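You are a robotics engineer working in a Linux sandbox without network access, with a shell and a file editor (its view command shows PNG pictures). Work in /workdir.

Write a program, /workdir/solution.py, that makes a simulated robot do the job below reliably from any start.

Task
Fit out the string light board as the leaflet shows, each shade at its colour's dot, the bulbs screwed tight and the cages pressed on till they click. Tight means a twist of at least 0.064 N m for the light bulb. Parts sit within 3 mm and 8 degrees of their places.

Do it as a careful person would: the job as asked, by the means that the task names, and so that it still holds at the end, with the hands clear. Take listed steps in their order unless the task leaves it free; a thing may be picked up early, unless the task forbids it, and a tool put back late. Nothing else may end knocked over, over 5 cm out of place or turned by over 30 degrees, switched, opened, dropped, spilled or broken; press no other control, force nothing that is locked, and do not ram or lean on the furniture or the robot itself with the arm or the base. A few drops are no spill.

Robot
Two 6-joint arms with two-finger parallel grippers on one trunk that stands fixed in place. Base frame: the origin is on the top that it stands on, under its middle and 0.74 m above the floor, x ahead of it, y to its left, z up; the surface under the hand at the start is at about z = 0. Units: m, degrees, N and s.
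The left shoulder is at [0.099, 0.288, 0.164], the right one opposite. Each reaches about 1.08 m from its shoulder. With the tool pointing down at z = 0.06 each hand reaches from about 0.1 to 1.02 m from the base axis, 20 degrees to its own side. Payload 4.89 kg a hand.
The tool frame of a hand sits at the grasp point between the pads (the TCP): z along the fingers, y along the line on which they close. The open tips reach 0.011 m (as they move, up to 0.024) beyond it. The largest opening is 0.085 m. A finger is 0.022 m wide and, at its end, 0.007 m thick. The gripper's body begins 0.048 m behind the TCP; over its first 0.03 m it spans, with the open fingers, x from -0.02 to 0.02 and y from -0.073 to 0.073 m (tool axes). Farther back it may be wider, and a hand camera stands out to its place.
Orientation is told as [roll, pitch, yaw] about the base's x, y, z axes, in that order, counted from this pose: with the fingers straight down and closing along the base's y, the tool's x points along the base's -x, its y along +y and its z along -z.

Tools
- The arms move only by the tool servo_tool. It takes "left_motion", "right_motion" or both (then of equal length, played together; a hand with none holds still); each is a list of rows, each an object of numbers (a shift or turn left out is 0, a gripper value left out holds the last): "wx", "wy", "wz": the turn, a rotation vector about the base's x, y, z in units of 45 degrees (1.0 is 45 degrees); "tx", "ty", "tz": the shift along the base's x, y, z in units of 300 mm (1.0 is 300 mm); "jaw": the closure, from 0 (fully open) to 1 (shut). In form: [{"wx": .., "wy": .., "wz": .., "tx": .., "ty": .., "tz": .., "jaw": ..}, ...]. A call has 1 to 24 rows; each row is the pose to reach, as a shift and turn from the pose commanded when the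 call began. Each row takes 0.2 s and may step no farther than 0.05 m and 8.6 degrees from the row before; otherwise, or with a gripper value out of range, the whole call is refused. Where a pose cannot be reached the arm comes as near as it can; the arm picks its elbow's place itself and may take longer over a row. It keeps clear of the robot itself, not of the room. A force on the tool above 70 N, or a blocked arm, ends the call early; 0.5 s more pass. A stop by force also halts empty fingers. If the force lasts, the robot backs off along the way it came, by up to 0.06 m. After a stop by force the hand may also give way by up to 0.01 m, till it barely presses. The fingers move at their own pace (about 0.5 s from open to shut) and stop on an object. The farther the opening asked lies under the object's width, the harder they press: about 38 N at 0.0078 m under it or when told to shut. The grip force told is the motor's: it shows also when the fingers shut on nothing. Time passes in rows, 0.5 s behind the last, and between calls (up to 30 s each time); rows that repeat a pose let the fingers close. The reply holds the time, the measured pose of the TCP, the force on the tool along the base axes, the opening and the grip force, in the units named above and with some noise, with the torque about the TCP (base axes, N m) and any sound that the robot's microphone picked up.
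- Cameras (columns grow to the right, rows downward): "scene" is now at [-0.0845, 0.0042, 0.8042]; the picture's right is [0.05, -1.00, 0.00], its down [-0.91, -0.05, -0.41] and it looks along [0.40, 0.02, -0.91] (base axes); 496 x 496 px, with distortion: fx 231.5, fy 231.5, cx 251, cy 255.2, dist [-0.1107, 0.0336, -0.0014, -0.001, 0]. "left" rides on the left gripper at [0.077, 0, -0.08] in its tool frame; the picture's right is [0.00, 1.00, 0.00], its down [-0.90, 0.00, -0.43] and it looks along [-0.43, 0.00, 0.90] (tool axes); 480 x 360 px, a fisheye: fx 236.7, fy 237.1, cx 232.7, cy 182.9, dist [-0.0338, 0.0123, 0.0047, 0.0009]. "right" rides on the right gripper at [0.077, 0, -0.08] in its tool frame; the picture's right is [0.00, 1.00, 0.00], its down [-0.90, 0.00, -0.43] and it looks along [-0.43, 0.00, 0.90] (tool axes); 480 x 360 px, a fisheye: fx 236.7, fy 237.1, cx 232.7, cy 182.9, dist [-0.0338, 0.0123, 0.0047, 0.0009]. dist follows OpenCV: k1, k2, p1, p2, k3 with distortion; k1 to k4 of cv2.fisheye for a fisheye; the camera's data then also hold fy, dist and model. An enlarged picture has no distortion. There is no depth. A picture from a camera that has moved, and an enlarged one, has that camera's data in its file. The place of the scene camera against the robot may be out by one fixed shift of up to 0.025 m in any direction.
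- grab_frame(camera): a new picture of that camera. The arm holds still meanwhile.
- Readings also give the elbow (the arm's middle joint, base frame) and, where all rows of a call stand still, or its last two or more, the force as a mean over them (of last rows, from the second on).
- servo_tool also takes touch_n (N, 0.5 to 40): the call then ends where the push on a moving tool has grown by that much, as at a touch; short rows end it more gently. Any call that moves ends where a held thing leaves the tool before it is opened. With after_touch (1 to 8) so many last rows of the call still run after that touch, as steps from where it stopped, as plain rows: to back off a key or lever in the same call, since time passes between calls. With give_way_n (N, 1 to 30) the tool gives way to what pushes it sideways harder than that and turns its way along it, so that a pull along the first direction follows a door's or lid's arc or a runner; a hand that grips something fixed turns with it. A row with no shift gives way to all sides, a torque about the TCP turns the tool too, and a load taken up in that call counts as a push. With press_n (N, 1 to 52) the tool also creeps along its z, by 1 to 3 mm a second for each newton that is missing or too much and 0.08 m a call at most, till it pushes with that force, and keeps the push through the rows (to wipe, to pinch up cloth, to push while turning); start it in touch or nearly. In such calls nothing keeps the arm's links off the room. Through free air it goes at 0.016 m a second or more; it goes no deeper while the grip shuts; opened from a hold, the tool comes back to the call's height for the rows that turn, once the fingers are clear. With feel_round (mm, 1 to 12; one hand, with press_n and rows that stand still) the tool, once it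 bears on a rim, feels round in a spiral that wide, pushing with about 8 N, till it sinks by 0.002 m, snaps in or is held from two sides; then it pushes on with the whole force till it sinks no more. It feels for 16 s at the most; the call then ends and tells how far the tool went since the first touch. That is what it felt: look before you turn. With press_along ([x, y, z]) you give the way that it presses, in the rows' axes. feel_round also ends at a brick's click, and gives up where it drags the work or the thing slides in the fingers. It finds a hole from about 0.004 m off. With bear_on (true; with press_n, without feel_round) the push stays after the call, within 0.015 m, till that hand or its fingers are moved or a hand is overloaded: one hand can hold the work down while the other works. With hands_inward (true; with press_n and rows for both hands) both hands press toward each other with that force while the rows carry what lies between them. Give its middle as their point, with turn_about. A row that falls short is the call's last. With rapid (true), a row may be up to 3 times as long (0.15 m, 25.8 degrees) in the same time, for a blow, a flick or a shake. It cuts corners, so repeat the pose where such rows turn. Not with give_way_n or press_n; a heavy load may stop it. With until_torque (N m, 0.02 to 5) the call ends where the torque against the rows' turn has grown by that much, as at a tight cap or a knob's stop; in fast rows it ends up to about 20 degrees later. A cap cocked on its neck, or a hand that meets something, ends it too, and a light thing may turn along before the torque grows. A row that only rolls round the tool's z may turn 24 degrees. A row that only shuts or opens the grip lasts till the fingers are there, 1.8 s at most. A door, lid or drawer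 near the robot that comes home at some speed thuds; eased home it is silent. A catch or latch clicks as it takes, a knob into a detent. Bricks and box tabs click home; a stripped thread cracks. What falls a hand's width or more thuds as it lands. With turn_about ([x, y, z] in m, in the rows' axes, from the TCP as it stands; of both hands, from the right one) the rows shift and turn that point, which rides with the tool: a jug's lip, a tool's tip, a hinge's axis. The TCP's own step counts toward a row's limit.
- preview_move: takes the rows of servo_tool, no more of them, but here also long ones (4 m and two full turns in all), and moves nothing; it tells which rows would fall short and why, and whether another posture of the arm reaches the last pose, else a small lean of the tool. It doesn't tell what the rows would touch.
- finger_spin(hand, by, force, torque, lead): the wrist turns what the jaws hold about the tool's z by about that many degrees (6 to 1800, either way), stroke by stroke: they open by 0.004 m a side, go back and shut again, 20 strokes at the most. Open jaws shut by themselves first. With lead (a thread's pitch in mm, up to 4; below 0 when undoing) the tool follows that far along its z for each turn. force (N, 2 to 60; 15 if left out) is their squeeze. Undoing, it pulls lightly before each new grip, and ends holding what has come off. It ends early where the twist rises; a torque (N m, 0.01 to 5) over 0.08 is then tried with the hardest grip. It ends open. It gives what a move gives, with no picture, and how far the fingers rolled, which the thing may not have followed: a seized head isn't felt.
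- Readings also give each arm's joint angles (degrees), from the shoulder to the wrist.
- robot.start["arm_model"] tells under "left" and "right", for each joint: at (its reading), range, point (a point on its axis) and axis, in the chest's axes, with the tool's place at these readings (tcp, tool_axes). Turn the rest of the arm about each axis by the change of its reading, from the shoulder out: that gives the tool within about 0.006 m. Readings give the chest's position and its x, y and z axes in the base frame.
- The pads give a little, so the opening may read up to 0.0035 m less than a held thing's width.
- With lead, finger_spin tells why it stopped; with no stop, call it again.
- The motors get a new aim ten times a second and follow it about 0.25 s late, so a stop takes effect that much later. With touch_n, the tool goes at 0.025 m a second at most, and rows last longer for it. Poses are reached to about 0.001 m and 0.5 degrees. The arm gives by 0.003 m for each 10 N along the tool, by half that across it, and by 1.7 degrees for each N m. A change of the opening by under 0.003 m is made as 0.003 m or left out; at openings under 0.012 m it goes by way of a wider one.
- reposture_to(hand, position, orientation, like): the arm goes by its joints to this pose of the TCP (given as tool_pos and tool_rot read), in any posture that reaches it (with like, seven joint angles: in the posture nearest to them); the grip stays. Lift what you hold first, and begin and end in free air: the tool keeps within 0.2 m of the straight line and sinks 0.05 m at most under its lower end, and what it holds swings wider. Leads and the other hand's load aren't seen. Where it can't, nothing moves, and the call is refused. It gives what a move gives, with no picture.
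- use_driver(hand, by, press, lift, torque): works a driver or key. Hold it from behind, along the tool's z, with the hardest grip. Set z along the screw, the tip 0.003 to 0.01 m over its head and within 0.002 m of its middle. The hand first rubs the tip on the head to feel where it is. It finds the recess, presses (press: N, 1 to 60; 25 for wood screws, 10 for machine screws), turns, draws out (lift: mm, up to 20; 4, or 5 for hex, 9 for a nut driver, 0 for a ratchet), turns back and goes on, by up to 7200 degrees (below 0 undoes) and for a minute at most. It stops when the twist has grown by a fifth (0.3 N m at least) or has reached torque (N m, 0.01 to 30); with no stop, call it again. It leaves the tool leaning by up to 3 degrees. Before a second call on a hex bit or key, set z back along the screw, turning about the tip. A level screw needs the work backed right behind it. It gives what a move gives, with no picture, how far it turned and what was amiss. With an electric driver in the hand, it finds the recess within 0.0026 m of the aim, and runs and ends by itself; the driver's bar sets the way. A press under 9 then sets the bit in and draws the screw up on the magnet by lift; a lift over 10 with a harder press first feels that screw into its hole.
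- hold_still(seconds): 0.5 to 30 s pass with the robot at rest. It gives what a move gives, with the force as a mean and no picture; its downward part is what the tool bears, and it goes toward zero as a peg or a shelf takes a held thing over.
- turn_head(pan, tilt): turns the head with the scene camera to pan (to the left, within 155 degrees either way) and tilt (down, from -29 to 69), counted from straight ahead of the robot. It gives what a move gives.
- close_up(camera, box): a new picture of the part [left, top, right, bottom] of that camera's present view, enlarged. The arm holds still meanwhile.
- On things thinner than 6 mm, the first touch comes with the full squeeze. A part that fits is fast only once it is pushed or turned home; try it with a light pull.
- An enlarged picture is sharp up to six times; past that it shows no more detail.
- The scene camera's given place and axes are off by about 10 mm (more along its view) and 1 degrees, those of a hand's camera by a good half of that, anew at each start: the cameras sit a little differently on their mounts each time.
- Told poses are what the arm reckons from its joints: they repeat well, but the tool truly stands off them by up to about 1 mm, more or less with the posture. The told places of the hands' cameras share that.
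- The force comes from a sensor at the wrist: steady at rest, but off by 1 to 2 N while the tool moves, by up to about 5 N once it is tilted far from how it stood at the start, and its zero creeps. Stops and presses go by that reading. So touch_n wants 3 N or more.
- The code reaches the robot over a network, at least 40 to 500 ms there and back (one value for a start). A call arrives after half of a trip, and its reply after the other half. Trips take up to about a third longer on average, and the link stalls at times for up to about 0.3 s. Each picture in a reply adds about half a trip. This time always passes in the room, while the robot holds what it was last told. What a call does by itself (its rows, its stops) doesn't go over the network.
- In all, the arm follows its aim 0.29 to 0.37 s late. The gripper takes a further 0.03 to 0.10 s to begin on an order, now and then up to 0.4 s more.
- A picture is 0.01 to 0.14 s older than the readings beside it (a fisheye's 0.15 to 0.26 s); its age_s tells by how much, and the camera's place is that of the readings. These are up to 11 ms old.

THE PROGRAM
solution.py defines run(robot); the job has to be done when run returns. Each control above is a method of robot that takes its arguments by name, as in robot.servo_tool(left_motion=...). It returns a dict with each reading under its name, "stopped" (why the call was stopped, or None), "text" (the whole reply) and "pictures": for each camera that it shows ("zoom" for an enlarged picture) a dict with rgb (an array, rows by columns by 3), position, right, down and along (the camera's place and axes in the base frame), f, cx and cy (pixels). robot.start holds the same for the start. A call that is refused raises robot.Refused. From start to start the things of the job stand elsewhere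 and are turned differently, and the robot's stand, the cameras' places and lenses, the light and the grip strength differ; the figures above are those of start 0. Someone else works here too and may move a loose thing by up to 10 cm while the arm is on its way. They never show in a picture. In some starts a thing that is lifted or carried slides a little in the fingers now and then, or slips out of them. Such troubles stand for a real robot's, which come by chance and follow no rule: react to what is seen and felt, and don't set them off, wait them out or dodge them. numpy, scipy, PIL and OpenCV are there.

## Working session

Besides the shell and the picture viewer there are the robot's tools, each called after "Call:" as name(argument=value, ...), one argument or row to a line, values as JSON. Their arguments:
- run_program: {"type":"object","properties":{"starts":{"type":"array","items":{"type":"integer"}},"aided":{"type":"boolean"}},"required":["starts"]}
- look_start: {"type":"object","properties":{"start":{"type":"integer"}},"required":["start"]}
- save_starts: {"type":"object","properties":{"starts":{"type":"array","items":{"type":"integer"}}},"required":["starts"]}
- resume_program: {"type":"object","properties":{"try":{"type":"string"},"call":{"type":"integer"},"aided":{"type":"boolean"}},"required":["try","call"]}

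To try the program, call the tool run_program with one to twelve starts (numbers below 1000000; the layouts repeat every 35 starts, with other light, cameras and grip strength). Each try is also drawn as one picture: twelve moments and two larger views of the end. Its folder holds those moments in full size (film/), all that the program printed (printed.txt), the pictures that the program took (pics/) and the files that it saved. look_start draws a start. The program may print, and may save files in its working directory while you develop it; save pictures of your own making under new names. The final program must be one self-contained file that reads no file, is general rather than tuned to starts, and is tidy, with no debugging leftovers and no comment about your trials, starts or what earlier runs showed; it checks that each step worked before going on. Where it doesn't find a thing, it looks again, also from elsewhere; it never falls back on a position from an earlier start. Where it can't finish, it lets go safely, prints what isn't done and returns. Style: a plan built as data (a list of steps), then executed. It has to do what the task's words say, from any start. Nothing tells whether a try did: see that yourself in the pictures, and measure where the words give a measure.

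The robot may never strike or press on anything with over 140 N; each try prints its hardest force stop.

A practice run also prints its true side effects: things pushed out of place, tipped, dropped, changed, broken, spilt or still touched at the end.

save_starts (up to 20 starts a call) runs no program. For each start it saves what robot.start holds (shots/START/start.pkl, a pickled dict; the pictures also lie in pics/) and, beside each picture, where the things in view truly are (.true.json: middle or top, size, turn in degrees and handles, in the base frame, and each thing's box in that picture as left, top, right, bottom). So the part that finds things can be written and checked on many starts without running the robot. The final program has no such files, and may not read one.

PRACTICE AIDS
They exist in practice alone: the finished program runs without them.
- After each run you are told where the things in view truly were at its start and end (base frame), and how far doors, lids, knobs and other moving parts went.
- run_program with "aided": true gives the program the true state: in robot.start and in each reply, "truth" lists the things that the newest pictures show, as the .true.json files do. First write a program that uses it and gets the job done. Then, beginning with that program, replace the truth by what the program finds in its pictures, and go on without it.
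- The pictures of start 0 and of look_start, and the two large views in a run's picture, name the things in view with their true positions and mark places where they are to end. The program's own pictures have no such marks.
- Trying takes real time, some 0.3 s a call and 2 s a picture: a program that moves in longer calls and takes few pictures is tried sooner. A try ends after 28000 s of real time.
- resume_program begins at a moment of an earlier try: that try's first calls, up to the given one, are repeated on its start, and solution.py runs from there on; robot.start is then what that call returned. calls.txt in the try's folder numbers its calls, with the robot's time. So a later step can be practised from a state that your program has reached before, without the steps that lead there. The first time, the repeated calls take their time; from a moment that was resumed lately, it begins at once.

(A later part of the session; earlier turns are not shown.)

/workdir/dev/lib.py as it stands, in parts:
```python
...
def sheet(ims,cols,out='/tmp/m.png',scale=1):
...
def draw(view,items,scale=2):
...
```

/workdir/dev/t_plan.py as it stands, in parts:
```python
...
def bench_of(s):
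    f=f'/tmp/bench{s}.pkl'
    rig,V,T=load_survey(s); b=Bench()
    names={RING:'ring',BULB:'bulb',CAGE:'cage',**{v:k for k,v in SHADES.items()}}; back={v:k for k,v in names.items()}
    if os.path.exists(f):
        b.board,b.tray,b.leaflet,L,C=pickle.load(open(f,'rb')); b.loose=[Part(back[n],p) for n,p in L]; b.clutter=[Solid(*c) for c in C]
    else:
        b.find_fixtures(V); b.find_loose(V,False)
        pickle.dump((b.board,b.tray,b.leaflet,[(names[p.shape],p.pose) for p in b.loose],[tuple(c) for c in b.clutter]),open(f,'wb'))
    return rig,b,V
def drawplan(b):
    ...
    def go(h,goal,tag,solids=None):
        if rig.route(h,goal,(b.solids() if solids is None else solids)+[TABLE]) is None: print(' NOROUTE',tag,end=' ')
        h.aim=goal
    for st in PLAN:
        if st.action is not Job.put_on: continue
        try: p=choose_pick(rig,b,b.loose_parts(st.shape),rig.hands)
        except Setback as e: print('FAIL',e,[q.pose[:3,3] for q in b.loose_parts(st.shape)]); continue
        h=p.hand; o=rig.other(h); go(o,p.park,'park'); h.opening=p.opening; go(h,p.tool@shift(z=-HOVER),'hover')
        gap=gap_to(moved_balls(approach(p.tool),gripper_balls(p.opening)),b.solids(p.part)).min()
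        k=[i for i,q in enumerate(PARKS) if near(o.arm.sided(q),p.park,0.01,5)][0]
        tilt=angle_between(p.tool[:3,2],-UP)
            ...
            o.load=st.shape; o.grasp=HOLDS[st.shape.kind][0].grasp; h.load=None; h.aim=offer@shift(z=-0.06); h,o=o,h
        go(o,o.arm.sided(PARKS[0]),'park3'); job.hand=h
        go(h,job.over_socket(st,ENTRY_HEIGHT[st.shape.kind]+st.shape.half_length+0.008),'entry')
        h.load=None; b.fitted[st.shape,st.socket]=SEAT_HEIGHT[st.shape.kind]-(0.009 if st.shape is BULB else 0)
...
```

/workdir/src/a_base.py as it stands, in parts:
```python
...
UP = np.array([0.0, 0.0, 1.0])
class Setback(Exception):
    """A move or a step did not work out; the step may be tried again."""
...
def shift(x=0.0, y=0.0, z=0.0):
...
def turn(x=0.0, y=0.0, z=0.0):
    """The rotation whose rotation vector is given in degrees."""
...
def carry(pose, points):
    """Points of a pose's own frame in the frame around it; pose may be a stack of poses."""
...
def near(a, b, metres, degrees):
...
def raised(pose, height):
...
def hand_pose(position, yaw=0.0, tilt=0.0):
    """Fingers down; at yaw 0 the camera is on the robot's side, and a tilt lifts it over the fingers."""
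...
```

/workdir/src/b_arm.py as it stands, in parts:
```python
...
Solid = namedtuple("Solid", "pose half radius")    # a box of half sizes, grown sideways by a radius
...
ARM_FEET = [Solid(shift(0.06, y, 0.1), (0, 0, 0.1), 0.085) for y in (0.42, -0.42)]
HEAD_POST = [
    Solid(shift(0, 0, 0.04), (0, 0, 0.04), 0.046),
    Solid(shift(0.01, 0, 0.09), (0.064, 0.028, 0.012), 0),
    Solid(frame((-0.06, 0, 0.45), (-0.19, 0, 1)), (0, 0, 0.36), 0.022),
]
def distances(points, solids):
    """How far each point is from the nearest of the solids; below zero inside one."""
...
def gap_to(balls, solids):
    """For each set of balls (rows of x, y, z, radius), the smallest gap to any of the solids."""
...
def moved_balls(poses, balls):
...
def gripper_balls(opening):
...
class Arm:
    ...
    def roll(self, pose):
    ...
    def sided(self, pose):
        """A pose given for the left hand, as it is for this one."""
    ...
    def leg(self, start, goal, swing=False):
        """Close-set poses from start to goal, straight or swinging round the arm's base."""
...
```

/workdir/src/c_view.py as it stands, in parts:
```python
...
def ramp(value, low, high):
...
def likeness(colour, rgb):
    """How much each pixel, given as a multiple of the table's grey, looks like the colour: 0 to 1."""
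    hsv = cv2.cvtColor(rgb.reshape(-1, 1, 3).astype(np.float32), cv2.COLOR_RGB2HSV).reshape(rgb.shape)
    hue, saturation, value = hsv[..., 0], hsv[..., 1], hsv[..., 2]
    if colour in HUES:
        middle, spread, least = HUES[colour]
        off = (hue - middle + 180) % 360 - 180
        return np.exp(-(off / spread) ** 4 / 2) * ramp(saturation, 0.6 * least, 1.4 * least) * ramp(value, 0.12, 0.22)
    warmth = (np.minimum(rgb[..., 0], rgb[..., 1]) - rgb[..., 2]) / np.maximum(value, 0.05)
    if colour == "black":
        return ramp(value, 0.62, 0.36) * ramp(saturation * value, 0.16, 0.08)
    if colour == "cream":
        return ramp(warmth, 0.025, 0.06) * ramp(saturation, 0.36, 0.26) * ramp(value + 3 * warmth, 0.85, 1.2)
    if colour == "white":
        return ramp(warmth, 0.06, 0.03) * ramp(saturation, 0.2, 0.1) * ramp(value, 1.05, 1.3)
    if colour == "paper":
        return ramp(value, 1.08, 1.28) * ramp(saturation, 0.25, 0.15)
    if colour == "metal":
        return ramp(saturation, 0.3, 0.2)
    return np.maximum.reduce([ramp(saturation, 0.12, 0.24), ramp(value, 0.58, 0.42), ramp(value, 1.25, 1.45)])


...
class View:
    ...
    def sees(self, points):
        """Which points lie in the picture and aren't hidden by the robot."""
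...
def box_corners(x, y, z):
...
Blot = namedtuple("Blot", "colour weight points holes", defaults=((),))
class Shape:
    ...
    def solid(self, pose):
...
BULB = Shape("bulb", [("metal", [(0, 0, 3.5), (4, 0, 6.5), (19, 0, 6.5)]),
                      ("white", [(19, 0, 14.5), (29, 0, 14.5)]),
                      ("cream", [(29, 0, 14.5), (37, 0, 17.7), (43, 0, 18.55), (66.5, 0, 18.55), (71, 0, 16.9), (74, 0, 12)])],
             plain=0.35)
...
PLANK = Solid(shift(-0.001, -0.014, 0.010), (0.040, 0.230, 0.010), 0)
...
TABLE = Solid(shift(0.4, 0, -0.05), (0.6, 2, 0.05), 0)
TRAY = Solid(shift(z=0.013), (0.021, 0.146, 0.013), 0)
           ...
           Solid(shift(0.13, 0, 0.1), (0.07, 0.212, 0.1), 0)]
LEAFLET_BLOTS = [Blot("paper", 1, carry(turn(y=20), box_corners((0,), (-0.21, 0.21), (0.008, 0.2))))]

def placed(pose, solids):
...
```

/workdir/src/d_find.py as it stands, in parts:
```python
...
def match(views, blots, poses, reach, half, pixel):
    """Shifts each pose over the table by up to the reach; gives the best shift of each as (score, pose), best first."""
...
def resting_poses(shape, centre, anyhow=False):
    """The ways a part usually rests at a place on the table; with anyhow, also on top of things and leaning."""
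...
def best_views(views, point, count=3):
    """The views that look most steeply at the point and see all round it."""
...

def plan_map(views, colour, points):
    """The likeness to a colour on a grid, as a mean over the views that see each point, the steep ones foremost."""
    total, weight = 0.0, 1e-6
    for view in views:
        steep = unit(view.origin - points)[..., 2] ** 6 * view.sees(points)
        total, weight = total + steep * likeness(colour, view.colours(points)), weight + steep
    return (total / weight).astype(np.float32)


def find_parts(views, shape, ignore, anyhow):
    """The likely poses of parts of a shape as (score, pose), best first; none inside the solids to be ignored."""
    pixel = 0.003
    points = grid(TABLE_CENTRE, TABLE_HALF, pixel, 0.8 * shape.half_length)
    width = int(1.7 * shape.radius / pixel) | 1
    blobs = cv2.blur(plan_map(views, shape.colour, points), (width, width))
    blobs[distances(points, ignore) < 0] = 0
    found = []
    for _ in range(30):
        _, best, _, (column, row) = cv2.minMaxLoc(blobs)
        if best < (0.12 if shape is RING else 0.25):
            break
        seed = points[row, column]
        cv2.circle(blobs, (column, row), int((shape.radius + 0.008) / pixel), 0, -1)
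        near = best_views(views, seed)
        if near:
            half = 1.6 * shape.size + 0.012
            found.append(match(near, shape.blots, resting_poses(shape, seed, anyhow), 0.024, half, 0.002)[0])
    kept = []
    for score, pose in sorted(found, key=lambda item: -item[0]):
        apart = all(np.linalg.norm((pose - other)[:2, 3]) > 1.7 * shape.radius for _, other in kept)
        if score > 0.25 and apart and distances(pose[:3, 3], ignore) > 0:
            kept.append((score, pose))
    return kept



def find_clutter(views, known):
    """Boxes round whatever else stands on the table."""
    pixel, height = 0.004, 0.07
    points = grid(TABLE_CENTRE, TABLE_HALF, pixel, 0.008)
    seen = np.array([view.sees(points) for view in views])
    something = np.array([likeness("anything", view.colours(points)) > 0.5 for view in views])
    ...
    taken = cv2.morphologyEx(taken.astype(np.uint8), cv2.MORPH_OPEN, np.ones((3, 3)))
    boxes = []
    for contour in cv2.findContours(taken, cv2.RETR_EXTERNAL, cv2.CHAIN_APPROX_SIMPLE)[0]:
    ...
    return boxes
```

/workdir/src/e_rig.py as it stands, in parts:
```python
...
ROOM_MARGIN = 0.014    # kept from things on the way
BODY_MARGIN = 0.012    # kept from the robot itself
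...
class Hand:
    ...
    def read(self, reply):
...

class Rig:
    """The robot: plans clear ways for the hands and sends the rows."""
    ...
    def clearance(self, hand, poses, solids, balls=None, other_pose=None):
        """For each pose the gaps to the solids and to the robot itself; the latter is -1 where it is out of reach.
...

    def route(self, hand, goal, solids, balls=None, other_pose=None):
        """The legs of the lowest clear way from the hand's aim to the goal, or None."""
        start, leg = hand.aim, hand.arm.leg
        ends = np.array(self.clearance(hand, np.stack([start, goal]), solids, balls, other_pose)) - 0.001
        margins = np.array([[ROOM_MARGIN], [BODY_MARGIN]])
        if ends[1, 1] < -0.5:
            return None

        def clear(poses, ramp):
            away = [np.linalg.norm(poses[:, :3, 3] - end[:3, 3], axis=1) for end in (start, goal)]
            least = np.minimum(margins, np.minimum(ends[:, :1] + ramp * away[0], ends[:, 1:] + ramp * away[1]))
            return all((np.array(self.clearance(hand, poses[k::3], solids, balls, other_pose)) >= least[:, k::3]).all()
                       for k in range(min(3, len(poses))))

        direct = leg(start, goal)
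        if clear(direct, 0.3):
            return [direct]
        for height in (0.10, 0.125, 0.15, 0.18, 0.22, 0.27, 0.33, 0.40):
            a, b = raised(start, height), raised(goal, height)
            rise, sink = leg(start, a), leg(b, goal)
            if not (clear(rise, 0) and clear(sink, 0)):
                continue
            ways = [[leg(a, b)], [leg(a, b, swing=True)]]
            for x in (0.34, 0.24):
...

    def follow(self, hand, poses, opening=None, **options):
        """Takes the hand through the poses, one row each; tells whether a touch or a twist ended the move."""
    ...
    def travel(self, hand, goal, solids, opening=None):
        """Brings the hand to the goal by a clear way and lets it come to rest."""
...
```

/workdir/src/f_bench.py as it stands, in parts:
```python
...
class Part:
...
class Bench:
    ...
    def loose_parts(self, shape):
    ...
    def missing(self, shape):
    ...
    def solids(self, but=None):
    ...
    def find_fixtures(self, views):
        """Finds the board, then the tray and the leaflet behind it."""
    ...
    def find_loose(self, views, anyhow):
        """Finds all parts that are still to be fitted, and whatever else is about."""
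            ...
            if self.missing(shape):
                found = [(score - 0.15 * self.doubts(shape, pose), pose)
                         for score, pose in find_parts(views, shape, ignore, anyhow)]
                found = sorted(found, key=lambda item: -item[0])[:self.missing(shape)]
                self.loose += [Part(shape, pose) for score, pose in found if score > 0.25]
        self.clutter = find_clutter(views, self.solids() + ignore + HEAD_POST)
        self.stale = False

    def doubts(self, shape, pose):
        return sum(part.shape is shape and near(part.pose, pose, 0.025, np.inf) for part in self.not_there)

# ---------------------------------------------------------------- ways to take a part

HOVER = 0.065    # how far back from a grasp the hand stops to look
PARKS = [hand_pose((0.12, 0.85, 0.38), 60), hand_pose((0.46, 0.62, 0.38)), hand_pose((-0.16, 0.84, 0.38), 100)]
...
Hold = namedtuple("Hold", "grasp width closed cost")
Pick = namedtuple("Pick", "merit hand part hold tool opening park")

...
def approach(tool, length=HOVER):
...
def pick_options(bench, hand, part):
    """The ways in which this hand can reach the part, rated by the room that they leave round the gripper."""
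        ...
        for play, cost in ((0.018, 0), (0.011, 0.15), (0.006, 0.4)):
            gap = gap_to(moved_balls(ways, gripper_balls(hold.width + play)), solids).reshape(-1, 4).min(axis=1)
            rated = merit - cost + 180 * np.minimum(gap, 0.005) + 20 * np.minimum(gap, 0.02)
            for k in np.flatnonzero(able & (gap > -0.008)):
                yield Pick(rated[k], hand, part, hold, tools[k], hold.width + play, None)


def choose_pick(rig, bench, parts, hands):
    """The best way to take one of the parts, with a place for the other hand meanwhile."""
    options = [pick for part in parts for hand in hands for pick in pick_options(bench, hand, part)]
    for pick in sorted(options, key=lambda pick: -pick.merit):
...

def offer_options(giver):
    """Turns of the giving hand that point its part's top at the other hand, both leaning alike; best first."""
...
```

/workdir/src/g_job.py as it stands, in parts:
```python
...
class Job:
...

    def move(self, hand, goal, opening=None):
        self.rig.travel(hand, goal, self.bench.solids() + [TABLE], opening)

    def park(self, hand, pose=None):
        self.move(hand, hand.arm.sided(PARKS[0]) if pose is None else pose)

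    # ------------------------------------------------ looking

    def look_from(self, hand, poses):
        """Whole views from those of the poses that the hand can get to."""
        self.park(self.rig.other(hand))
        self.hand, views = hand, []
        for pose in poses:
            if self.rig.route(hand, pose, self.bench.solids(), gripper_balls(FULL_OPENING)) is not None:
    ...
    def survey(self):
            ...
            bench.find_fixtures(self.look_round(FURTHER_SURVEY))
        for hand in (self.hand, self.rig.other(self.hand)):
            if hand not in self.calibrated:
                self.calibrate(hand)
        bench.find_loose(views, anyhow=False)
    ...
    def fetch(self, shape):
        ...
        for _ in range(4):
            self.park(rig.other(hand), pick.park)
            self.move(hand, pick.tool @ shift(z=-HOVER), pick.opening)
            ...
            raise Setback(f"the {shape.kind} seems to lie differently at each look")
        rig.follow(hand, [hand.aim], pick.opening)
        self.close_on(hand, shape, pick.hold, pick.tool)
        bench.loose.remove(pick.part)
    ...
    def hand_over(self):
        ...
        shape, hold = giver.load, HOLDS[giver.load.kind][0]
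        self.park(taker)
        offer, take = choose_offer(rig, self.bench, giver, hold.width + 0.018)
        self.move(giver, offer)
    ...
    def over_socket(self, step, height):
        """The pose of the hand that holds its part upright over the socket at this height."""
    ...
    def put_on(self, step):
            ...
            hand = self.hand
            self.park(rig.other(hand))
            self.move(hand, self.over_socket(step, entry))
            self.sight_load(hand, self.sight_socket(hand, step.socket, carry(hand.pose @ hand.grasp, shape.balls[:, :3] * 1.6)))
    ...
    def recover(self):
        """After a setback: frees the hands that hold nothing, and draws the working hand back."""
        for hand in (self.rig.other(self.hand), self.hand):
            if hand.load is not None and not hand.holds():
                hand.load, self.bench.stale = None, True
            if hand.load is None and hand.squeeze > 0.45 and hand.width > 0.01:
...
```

```bash
cd /workdir && python3 - <<'E'
import re
s=open('dev/t_plan.py').read()
s=s.replace("is None: print(' NOROUTE',tag,end=' ')","""is None:
            print(' NOROUTE',tag,end=' ')
            if os.environ.get('V'):
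                S=(b.solids() if solids is None else solids)+[TABLE]
                print('\\n',h.aim[:3,3],h.arm.roll(h.aim),goal[:3,3],h.arm.roll(goal))
                for hh in (0.125,0.22):
                    for L in (h.arm.leg(h.aim,raised(h.aim,hh)),h.arm.leg(raised(h.aim,hh),raised(goal,hh))):
                        r,bd=rig.clearance(h,L[::max(1,len(L)//10)],S); print('   ',(r*1e3).astype(int),(bd*1e3).astype(int))""")
s=s.replace("go(o,o.arm.sided(PARKS[0]),'park3'); job.hand=h","job.hand=h\n        if o.aim[2,3]<0.3: go(o,o.arm.sided(PARKS[0]),'park3')")
open('dev/t_plan.py','w').write(s)
E
V=1 python3 dev/t_plan.py 0 3 8 11 2>&1 | cut -c1-200
```

```text
start 0 missing [0, 0, 0, 0, 0, 0, 0, 0] clutter 10
 rL:30 rL:58 rL:20 rL:21 rL:88 sL:70 sR:47 sRt14p2:21 sRp2:65 sLt15:47 bL:20 bL:20 bL:18FAIL no way to take a bulb [array([0.455 , 0.089 , 0.0298]), array([ 0.435 , -0.066 ,  0.0186])]
FAIL no way to take a bulb [array([0.455 , 0.089 , 0.0298]), array([ 0.435 , -0.066 ,  0.0186])]
 cL:24 cL:21>11 cR:30>11 cL:23>11 cRt9:103>10  9s
start 3 missing [0, 0, 0, 0, 0, 0, 0, 0] clutter 9
 rR:30 rR:36 rR:67 rR:33 rLp2:19 sRt29:89 sR:120 NOROUTE entry 
 [0.106 0.04  0.068] -162.56008751655227 [ 0.37   -0.0196  0.092 ] 36.90744679806065
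    [ 45  50  56  62  67  73  79  84  90  96 102] [18 14 10  7  5  5  5  5  5  5  7]
    [102 102 102 102 102  96  77  63  53  44  40  38] [  7  28  51  74  97 106 101 103 112 125 136 148]
    [ 45  56  68  80  91 103 115 126 138 150 154 154 154 154] [18 10  5  5  5  8 17 27 38 49 61 68 70 72]
    [154 154 154 154 154 154 147 140 134 131 129 129] [ 72  91 109 124 117 106 101 103 112 125 136 148]
 sR:45 sRt29:120 sRp2:105 bRp2:20 bRp2:21 bRp2:19 bRp2:22 bRt44p2:19 cRp2:24>11 cL:51>11 cL:27>11 cR:24>11 cR:104>10  9s
start 8 missing [0, 0, 0, 0, 0, 0, 0, 0] clutter 9
 rR:29 rR:47 rR:21 rR:64 rL:57 sL:57 NOROUTE entry 
 [ 0.257 -0.288  0.068] 62.94484383643024 [0.3727 0.044  0.092 ] 33.349373543184946
    [45 50 56 61 65 68 71 74 78 81 85] [ 9  9  9  9 10  9  8  7  6  5  5]
    [85 75 70 58 57 46 44 41 40 40] [  5  40  74 109 144 157 155 153 152 150]
    [ 45  56  65  71  79  86  93 101 109 118 127 137 146 147] [  9   9  10   8   6   5   2   0  -1  -2  -6  -8  -9 -11]
    [147 149 148 142 142 137 137 136 136 136] [-11  22  57  92 127 157 155 153 152 150]
 sL:31 sR:26 sL:175 sR:159 bR:21 bR:19 bR:22 bR:22 bR:22 cL:28 cL:26>10 cR:21>10 cL:45>11 cRt9:18>11  10s
start 11 missing [0, 0, 0, 0, 0, 0, 0, 0] clutter 12
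 rL:27 rL:32 rL:42 rL:64 rL:94 NOROUTE entry 
 [0.101  0.032  0.0695] -82.11918971230878 [ 0.3713 -0.1836  0.0935] 55.34088079011172
    [ 45  50  56  61  67  72  78  83  89  94 100] [11 11 11 13 11  9  9  9  9  9  9]
    [100 100 100 100 100 100  99  78  61  50  45  39] [  9  26  48  67  86 109 119 127 134 142 150 152]
    [ 45  56  68  79  91 102 114 126 137 149 153 153 153 153] [11 12 10  9  9 10 17 27 37 49 60 71 74 76]
    [153 153 154 154 154 154 154 152 143 139 136 134] [ 76  82  91 101 104 110 119 127 134 142 139 136]
 sL:60 sL:43 sR:46 sL:139 sRp2:30 bRp2:19 bRp2:22 bRp2:22 bRp2:19 bRp2:22 cRp2:43>10 cR:187>11 cL:16>11 cLt10:19>11 cR:24>11  11s
```

View /tmp/m.png

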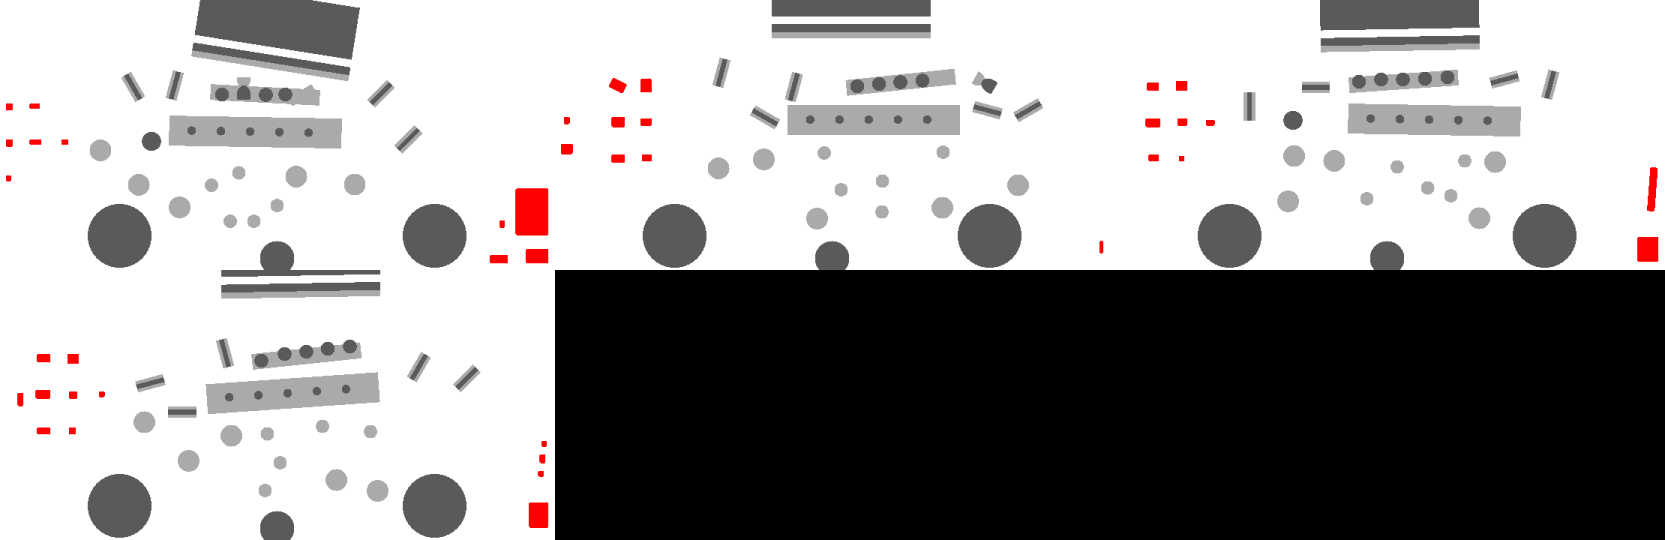

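```bash
cd /workdir && python3 - <<'E'
p='/workdir/src/e_rig.py'; s=open(p).read()
old=s[s.index('    def route('):s.index('    def follow(')]
s=s.replace(old,'''    def route(self, hand, goal, solids, balls=None, other_pose=None):
        """The legs of the lowest clear way from the hand's aim to the goal, or None."""
        start = hand.aim
        ends = np.array(self.clearance(hand, np.stack([start, goal]), solids, balls, other_pose)) - 0.001
        if ends[1, 1] < -0.5:
            return None

        def clear(poses, margins, ramp):
            """Close to its ends, a way need have no more room than they have."""
            for some in (poses[k::3] for k in range(min(3, len(poses)))):
                least = [ends[:, k:k + 1] + ramp * np.linalg.norm(some[:, :3, 3] - end[:3, 3], axis=1)
                         for k, end in enumerate((start, goal))]
                if (self.clearance(hand, some, solids, balls, other_pose) < np.minimum(np.minimum(*least), margins)).any():
                    return False
            return True

        for margins in np.array([[[ROOM_MARGIN], [BODY_MARGIN]], [[0.005], [0.0]]]):
            for legs in ways_between(hand.arm, start, goal):
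                if all(clear(poses, margins, ramp) for poses, ramp in legs):
                    return [poses for poses, _ in legs if not np.allclose(poses[0], poses[-1], atol=1e-4)]
        return None

''')
s=s.replace('''class Rig:''','''def ways_between(arm, start, goal):
    """Ways to try, the lowest first; each leg comes with how fast the room must widen from the way's ends."""
    yield [(arm.leg(start, goal), 0.3)]
    for height in (0.10, 0.125, 0.15, 0.18, 0.22, 0.27, 0.33, 0.40):
        a, b = raised(start, height), raised(goal, height)
        rise, sink = (arm.leg(start, a), 0), (arm.leg(b, goal), 0)
        for swing in (False, True):
            yield [rise, (arm.leg(a, b, swing), 0.3), sink]
        for x in (0.34, 0.24):
            via = hand_pose((x, (a[1, 3] + b[1, 3]) / 2, (a[2, 3] + b[2, 3]) / 2))
            yield [rise, (arm.leg(a, via), 0.3), (arm.leg(via, b), 0.3), sink]


class Rig:''')
open(p,'w').write(s)

p='/workdir/src/f_bench.py'; s=open(p).read()
s=s.replace('''            gap = gap_to(moved_balls(ways, gripper_balls(hold.width + play)), solids).reshape(-1, 4).min(axis=1)
            rated = merit - cost + 180 * np.minimum(gap, 0.005) + 20 * np.minimum(gap, 0.02)
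            for k in np.flatnonzero(able & (gap > -0.008)):
                yield Pick(rated[k], hand, part, hold, tools[k], hold.width + play, None)
''','''            gaps = gap_to(moved_balls(ways, gripper_balls(hold.width + play)), solids).reshape(-1, 4)
            gap = gaps.min(axis=1)
            rated = merit - cost + 180 * np.minimum(gap, 0.005) + 20 * np.minimum(gap, 0.02)
            for k in np.flatnonzero(able & (gaps[:, -1] > 0.003)):
                yield Pick(rated[k], gap[k], hand, part, hold, tools[k], hold.width + play, None)
''')
s=s.replace('"merit hand part','"merit gap hand part')
old=s[s.index('    options = [pick for part in parts'):s.index('def offer_options')]
s=s.replace(old,'''    options = sorted((pick for part in parts for hand in hands for pick in pick_options(bench, hand, part)),
                     key=lambda pick: -pick.merit)
    best = None
    for pick in options:
        if best and best.merit >= pick.merit - 0.02:
            break
        hand, other, balls = pick.hand, rig.other(pick.hand), gripper_balls(pick.opening)
        for park in map(other.arm.sided, PARKS):
            room, body = rig.clearance(hand, approach(pick.tool), [TABLE], balls, park)
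            merit = pick.merit - 30 * max(BODY_MARGIN - body.min(), 0) - 0.02 * (not near(park, other.aim, 0.01, 5))
            if (room.min() > 0 and body.min() > 0.002 and (best is None or merit > best.merit)
                    and rig.route(hand, pick.tool @ shift(z=-HOVER), bench.solids(), balls, park) is not None):
                best = pick._replace(merit=merit, park=park)
    if best is None:
        raise Setback(f"no way to take a {parts[0].shape.kind}")
    return best


''')
s=s.replace('''                found = [(score - 0.15 * self.doubts(shape, pose), pose)
                         for score, pose in find_parts(views, shape, ignore, anyhow)]
                found = sorted(found, key=lambda item: -item[0])[:self.missing(shape)]
                self.loose += [Part(shape, pose) for score, pose in found if score > 0.25]
''','''                found = [(score + self.likelihood(shape, pose), pose)
                         for score, pose in find_parts(views, shape, ignore, anyhow)]
                for score, pose in sorted(found, key=lambda item: -item[0]):
                    others = [part.shape.solid(part.pose) for part in self.loose_parts(shape)]
                    if score > 0.25 and self.missing(shape) and gap_to(moved_balls(pose, shape.balls), others) > -0.008:
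                        self.loose.append(Part(shape, pose))
''')
old=s[s.index('    def doubts('):s.index('# ---------------------------------------------------------------- ways to take')]
s=s.replace(old,'''    def likelihood(self, shape, pose):
        """What speaks for or against a part being at a pose, apart from its looks."""
        tray = placed(self.tray, [TRAY])
        doubt = 0.15 * sum(part.shape is shape and near(part.pose, pose, 0.025, np.inf) for part in self.not_there)
        if shape is BULB and pose[2, 2] > 0.95:
            return (0.15 if distances(pose[:3, 3] * (1, 1, 0) + 0.013 * UP, tray) < -0.008 else -0.3) - doubt
        sunk = gap_to(moved_balls(pose, shape.balls), tray + placed(self.board, [PLANK])) < -0.007
        return -0.3 * sunk - 0.08 * (0.1 < abs(pose[2, 2]) < 0.95) - doubt


''')
open(p,'w').write(s)

p='/workdir/src/d_find.py'; s=open(p).read()
old=s[s.index('        near = best_views(views, seed)'):s.index('def find_clutter')]
s=s.replace(old,'''        steep = best_views(views, seed)
        if steep:
            found += match(steep, shape.blots, resting_poses(shape, seed, anyhow), 0.024, 1.6 * shape.size + 0.012, 0.002)
    return [(score, pose) for score, pose in found if score > 0.15 and distances(pose[:3, 3], ignore) > 0]


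''')
s=s.replace('''"""The likely poses of parts of a shape as (score, pose), best first; none inside the solids to be ignored."""''','''"""The poses that parts of a shape may have as (score, pose); none inside the solids to be ignored."""''')
old=s[s.index('    seen = np.array([view.sees(points) for view in views])'):s.index('    boxes = []')]
s=s.replace(old,'''    taken = (plan_map(views, "anything", points, 2) > 0.6) & (distances(points, known) > 0.02)
    taken = cv2.morphologyEx(taken.astype(np.uint8), cv2.MORPH_OPEN, np.ones((3, 3)))
''')
s=s.replace('''def plan_map(views, colour, points):''','''def plan_map(views, colour, points, steepness=6):''').replace("[..., 2] ** 6 *","[..., 2] ** steepness *")
open(p,'w').write(s)

p='/workdir/src/c_view.py'; s=open(p).read()
s=s.replace("ramp(value, 1.25, 1.45)])","ramp(value, 1.15, 1.35)])")
open(p,'w').write(s)

p='/workdir/src/g_job.py'; s=open(p).read()
old=s[s.index('    def move(self'):s.index('    # ------------------------------------------------ looking')]
s=s.replace(old,'''    def move(self, hand, goal, opening=None):
        self.rig.travel(hand, goal, self.bench.solids() + [TABLE], opening)

    def make_way(self, hand, goal=None):
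        """Has the other hand parked, and so that this one can get to the goal."""
        other, solids = self.rig.other(hand), self.bench.solids()
        for park in sorted(map(other.arm.sided, PARKS), key=lambda park: not near(park, other.aim, 0.01, 5)):
            if self.rig.route(other, park, solids) is not None and (
                    goal is None or self.rig.route(hand, goal, solids, other_pose=park) is not None):
                return self.move(other, park)
        raise Setback(f"the {other.name} arm can't make way")

''')
s=s.replace("self.park(self.rig.other(hand))\n        self.hand, views","self.make_way(hand)\n        self.hand, views")
s=s.replace("            self.park(rig.other(hand), pick.park)","            self.move(rig.other(hand), pick.park)")
s=s.replace("        self.park(taker)\n","        self.make_way(giver)\n")
s=s.replace("            self.park(self.rig.other(hand))\n            self.move(hand, hand_pose((*spot","            self.make_way(hand)\n            self.move(hand, hand_pose((*spot")
s=s.replace("            self.park(rig.other(hand))\n            self.move(hand, self.over","            self.make_way(hand, self.over_socket(step, entry))\n            self.move(hand, self.over")
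s=s.replace('''        for hand in (self.rig.other(self.hand), self.hand):
            self.park(hand)
''','''        for hand in (self.hand, self.rig.other(self.hand)):
            self.make_way(hand)
''')
s=s.replace('''        rig.follow(hand, [hand.aim], pick.opening)
''','''        if pick.gap < -0.007:
            raise Setback(f"no room for the fingers round the {shape.kind}")
        rig.follow(hand, [hand.aim], pick.opening)
''')
open(p,'w').write(s)
s=open('/workdir/dev/t_plan.py').read()
s=s.replace("b.find_fixtures(V); b.find_loose(V,False)","b.find_fixtures(V); b.find_loose(V,False)")
open('/workdir/dev/t_plan.py','w').write(s)
E
rm /tmp/bench*.pkl; (python3 dev/t_plan.py 0 1 2 3 4 5 > /tmp/a.txt 2>&1 & python3 dev/t_plan.py 6 7 8 9 10 11 > /tmp/b.txt 2>&1; wait); cat /tmp/a.txt /tmp/b.txt; python3 - <<'E'
__name__='x'
exec(open('dev/t_plan.py').read())
sheet([drawplan(bench_of(s)[1]) for s in range(12)],3,scale=0.7)
E
```

```text
start 0 missing [0, 0, 0, 0, 0, 0, 0, 0] clutter 12
 rL:30 rL:58 rL:20 rL:21 rL:88 sL:70 sR:47 sRt14p2:21 sRp2:65 sLt15:46 bL:20 bL:22 bL:22 bL:19 bL:22 cL:24 cL:21>11 cR:30>11 cL:23>11 cRt9:103>10  10s
start 1 missing [0, 0, 0, 0, 0, 0, 0, 0] clutter 15
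 rR:48 rR:40 rR:40 rR:39 rR:145 sRt30:84 sR:49 sR:66 sRt15:54 sR:39 bR:20 bR:22 bR:22 bR:22 bR:7>11 cL:19 cL:19>11 cR:70>10 cR:27>10 cR:45>10  11s
start 2 missing [0, 0, 0, 0, 0, 0, 0, 0] clutter 17
 rR:21 rR:48 rR:37 rR:54 rRt29:110 sRt29:64 sR:24 sR:34 sLp2:43 sRp2:116 bRp2:20 bRp2:19 bRp2:22 bRp2:22 bRp2:11>11 cR:24 cL:18 cL:35>11 cR:137>10 cL:77>11  15s
start 3 missing [0, 0, 0, 0, 0, 0, 0, 0] clutter 15
 rR:30 rR:36 rR:67 rR:33 rLp2:19 sRt29:95 sRt15:124 sR:45 sRt30:123 sRp2:98 bRp2:20 bRp2:21 bRp2:19 bRp2:22 bRt9p2:7>11 cL:20>11 cL:27>11 cR:24>11 cR:104>10 cL:38>11  12s
start 4 missing [0, 0, 0, 0, 0, 0, 0, 0] clutter 10
 rL:34 rL:30 rL:19 rL:48 rLt29:95 sLt14p2:64 sR:55 sRp2:46 sLp2:36 sLp2:30 bLp2:22 bLp2:22 bLp2:22 bLp2:22 bLt9p2:15>11 cR:68 cL:23>11 cR:120>10 cL:93>11 cL:19>11  14s
start 5 missing [0, 0, 0, 0, 0, 0, 0, 0] clutter 15
 rR:27 rR:39 rR:43 rR:71 rR:43 sRt15:71 sR:53 sR:109 sL:169 sRp2:40 bRp2:21 bRp2:19 bRp2:22 bRp2:22 bRp2:22 cL:85 cL:52 cL:77>10 cR:51>11 cR:24>11  11s
start 6 missing [0, 0, 0, 0, 0, 0, 0, 0] clutter 14
 rR:54 rR:34 rR:64 rR:26 rR:118 sLp2:27 sR:79 sRp2:49 sRp2:59 sLt29:34 bL:22 bR:22 bR:22 bLt14:0>11 bRt29:-2>11 cR:21>10 cL:18>11 cL:28>11 cR:55>11 cLt14:29>11  15s
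start 7 missing [0, 0, 0, 0, 0, 0, 0, 0] clutter 19
 rR:37 rR:36 rR:40 rR:129 rL:34 sRt15:44 sR:46 sR:45 sLp2:24 sLt30p2:20 bLp2:21 bLp2:22 bLp2:22 bLp2:22 bLp2:33>11 cR:30 cR:154>11 cL:32>11 cRp2:111>11 cLt9:8>11  13s
start 8 missing [0, 0, 0, 0, 0, 0, 0, 0] clutter 11
 rR:29 rR:47 rR:21 rR:64 rL:57 sLp2:57 sLp2:31 sR:27 sL:184 sRp2:159 bRp2:21 bRp2:19 bRp2:22 bRp2:22 bRp2:22 cL:32 cL:22>10 cR:21>10 cL:45>11 cRt9:18>11  14s
start 9 missing [0, 0, 0, 0, 0, 0, 0, 0] clutter 17
 rL:22 rL:20 rL:99 rL:37 rL:27 sRt29:66 sR:74 sL:22 sLp2:133 sLt30p2:144 bR:22 bR:22 bR:22 bR:22 bL:7>11 cR:22 cR:46>10 cL:74>11 cR:55>11 cL:26>10  13s
start 10 missing [0, 0, 0, 0, 0, 0, 0, 0] clutter 18
 rL:31 rL:39 rL:42 rL:36 rL:34 sRt29:31 sR:72 sRt14:89 sL:65 sRp2:25 bRp2:20 bRp2:21 bRp2:22 bRp2:22 bRp2:21 cRp2:68 cRp2:22>11 cL:75>11 cRt9:28>11 cLt14:12>11  13s
start 11 missing [0, 0, 0, 0, 0, 0, 0, 0] clutter 12
 rL:27 rL:32 rL:42 rL:64 rLt15:100 sL:60 sL:43 sRp2:43 sL:134 sRp2:22 bRp2:22 bRp2:22 bRp2:22 bRp2:22 bRt45p2:0 cRp2:43>10 cR:168>11 cL:16>11 cLt10:19>11 cR:24>11  14s
```

View /tmp/m.png

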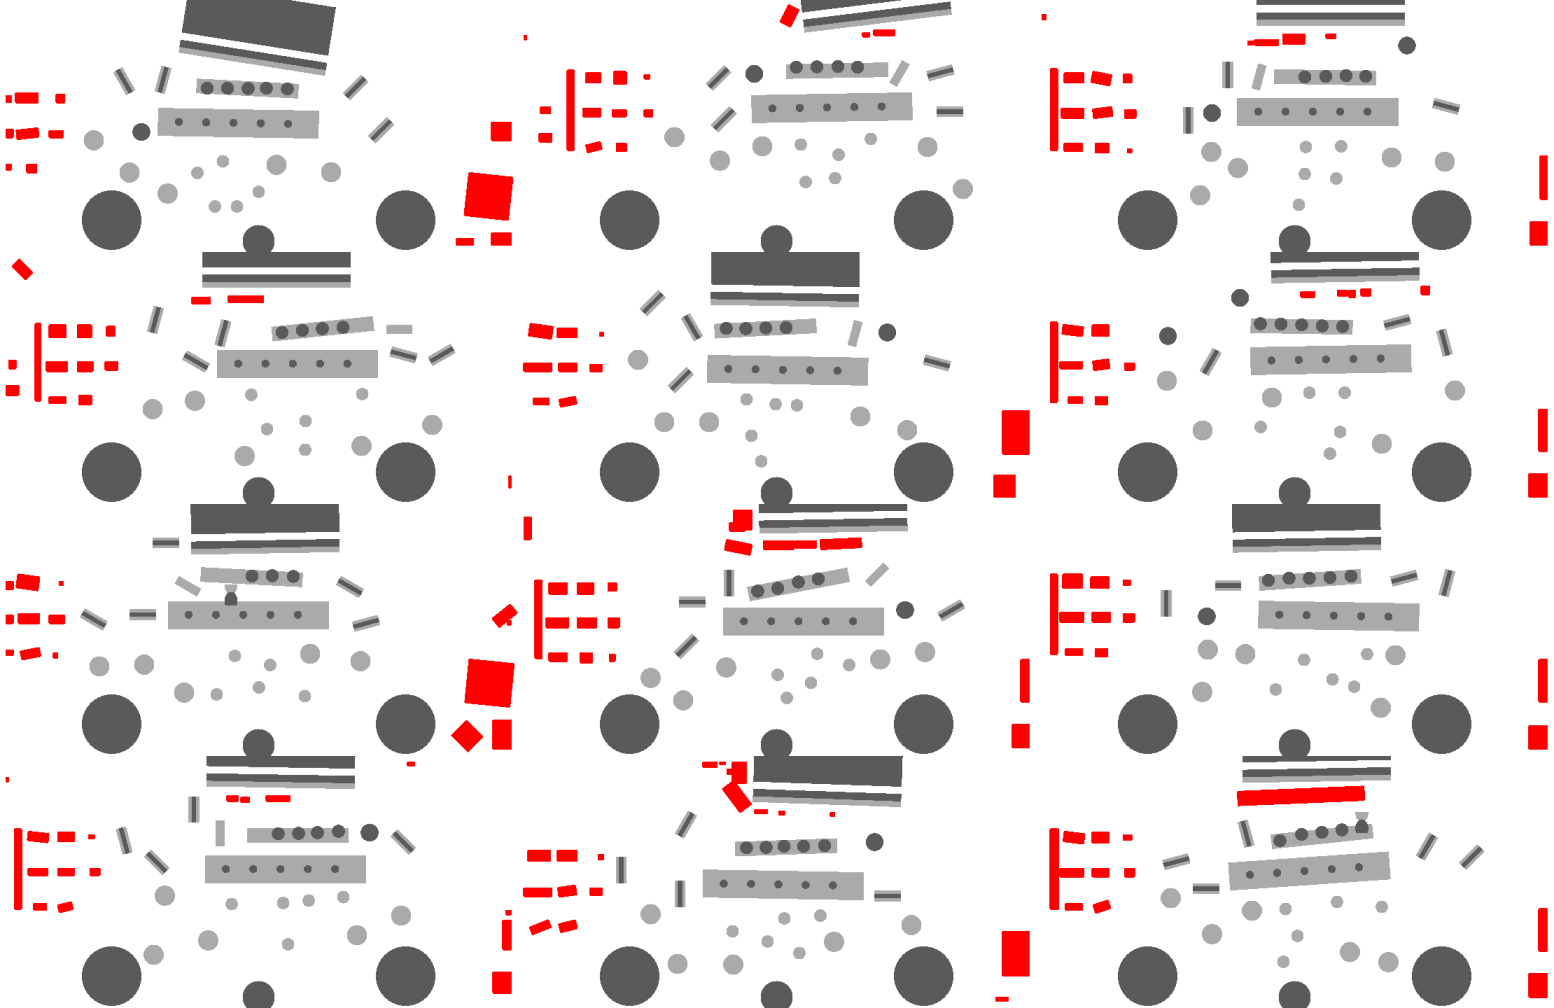

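```bash
cd /workdir && python3 - <<'E'
__name__='x'
exec(open('dev/t_plan.py').read())
ims=[]
for s in (1,7,11):
    rig,b,V=bench_of(s)
    for i in (1,3,9):
        v=V[i]; E=np.concatenate([np.linspace((0,y,0),(0,y,0.297),30) for y in (-0.21,0.21)]+[np.linspace((0,-0.21,z),(0,0.21,z),30) for z in (0,0.297)])
        ims.append(draw(v,[(carry(b.leaflet@turn(y=20),E),(255,0,0))],1)[::-1,::-1])
    ims.append(np.clip((v.rgb.max(-1)-0.8)/0.8,0,1)[::-1,::-1])
sheet(ims,4,scale=0.9)
E
```

```text
(no output)
```

View /tmp/m.png

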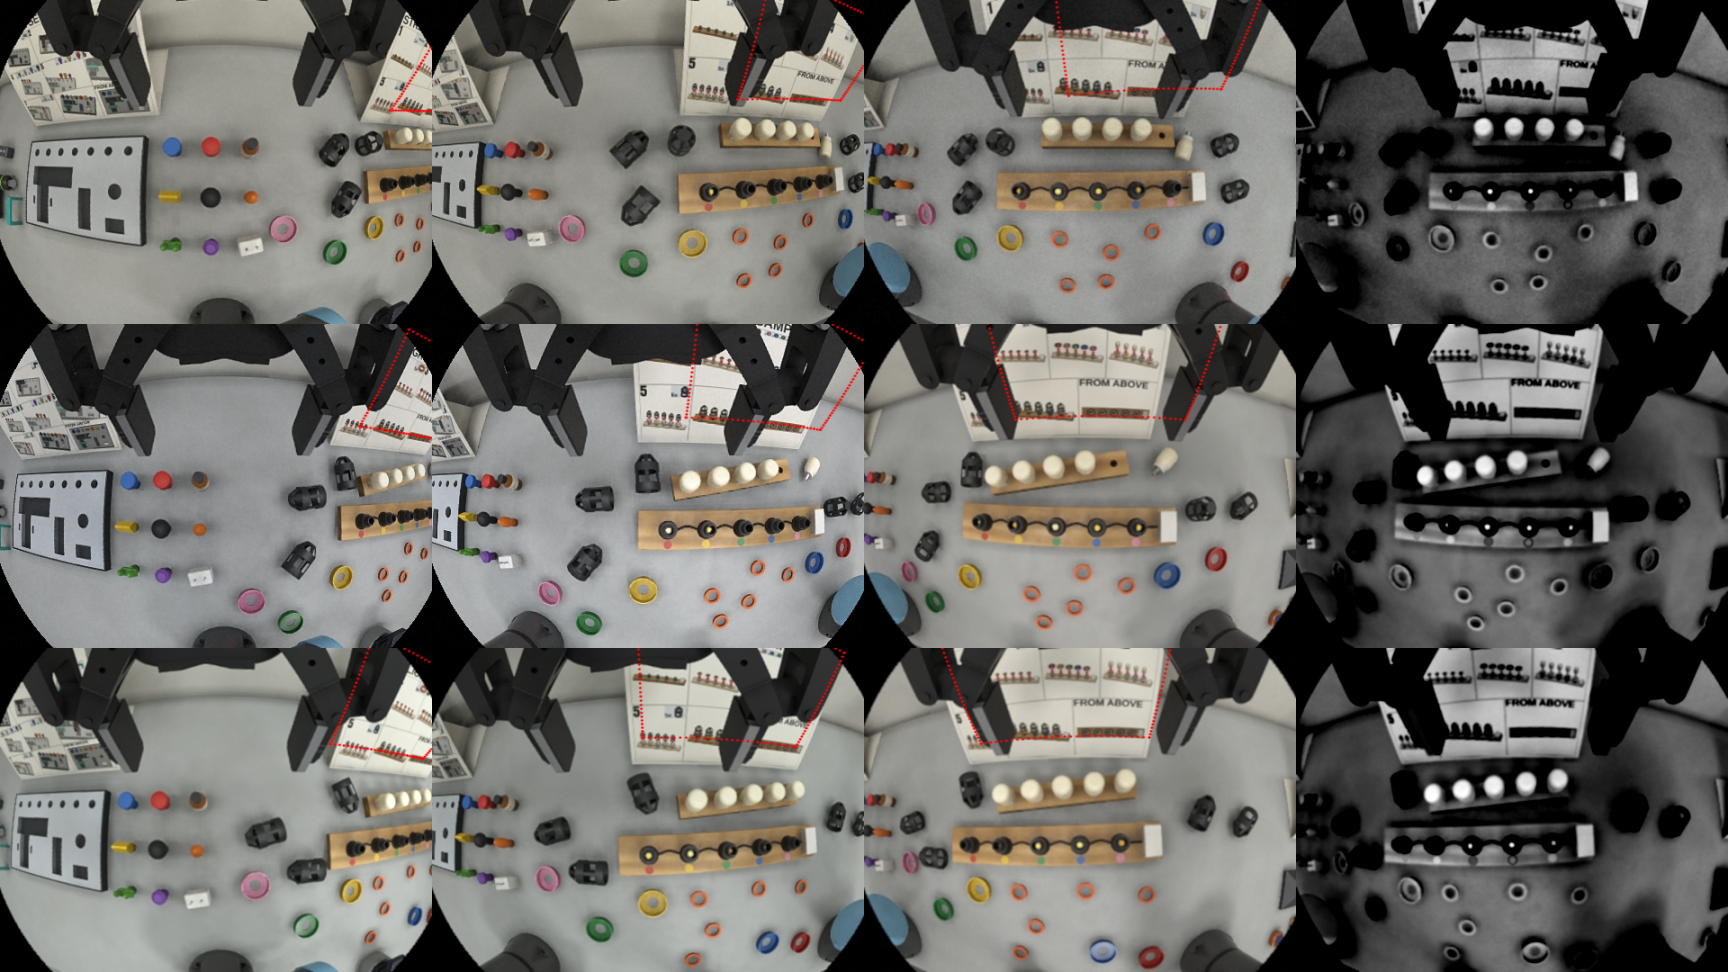

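```bash
cd /workdir && python3 - <<'E'
p='/workdir/src/c_view.py'; s=open(p).read()
s=s.replace('''    if colour == "paper":
        return ramp(value, 1.08, 1.28) * ramp(saturation, 0.25, 0.15)
''','')
s=s.replace("ramp(value, 1.15, 1.35)])","ramp(value, 1.1, 1.26)])")
s=s.replace('''Blot("paper", 1, carry(turn(y=20), box_corners((0,), (-0.21, 0.21), (0.008, 0.2))))''','''Blot("anything", 1, carry(turn(y=20), box_corners((0,), (-0.21, 0.21), (0.004, 0.14))))''')
open(p,'w').write(s)
p='/workdir/src/d_find.py'; s=open(p).read()
s=s.replace('points, 2) > 0.6)','points, 2) > 0.52)')
open(p,'w').write(s)
E
python3 - <<'E'
__name__='x'
exec(open('dev/t_plan.py').read())
ims=[];pl=[]
for s in range(12):
    rig,b,V=bench_of(s); b.find_fixtures(V)
    ign=ARM_FEET+HEAD_POST+placed(b.leaflet,[Solid(shift(0.2),(0.2,0.212,0.3),0)]); b.clutter=[]; b.clutter=find_clutter(V,b.solids()+ign)
    v=V[3]; E=np.concatenate([np.linspace((0,y,0),(0,y,0.297),30) for y in (-0.21,0.21)]+[np.linspace((0,-0.21,z),(0,0.21,z),30) for z in (0,0.297)])
    T=np.concatenate([np.linspace((x,-0.146,0.026),(x,0.146,0.026),20) for x in (-0.021,0.021)])
    ims.append(draw(v,[(carry(b.leaflet@turn(y=20),E),(255,0,0)),(carry(b.tray,T),(0,0,255))],1)[::-1,::-1][:240]); pl.append(cv2.resize(drawplan(b),(480,233),interpolation=cv2.INTER_AREA))
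sheet(ims+pl,4,scale=0.9)
E
```

```text
(no output)
```

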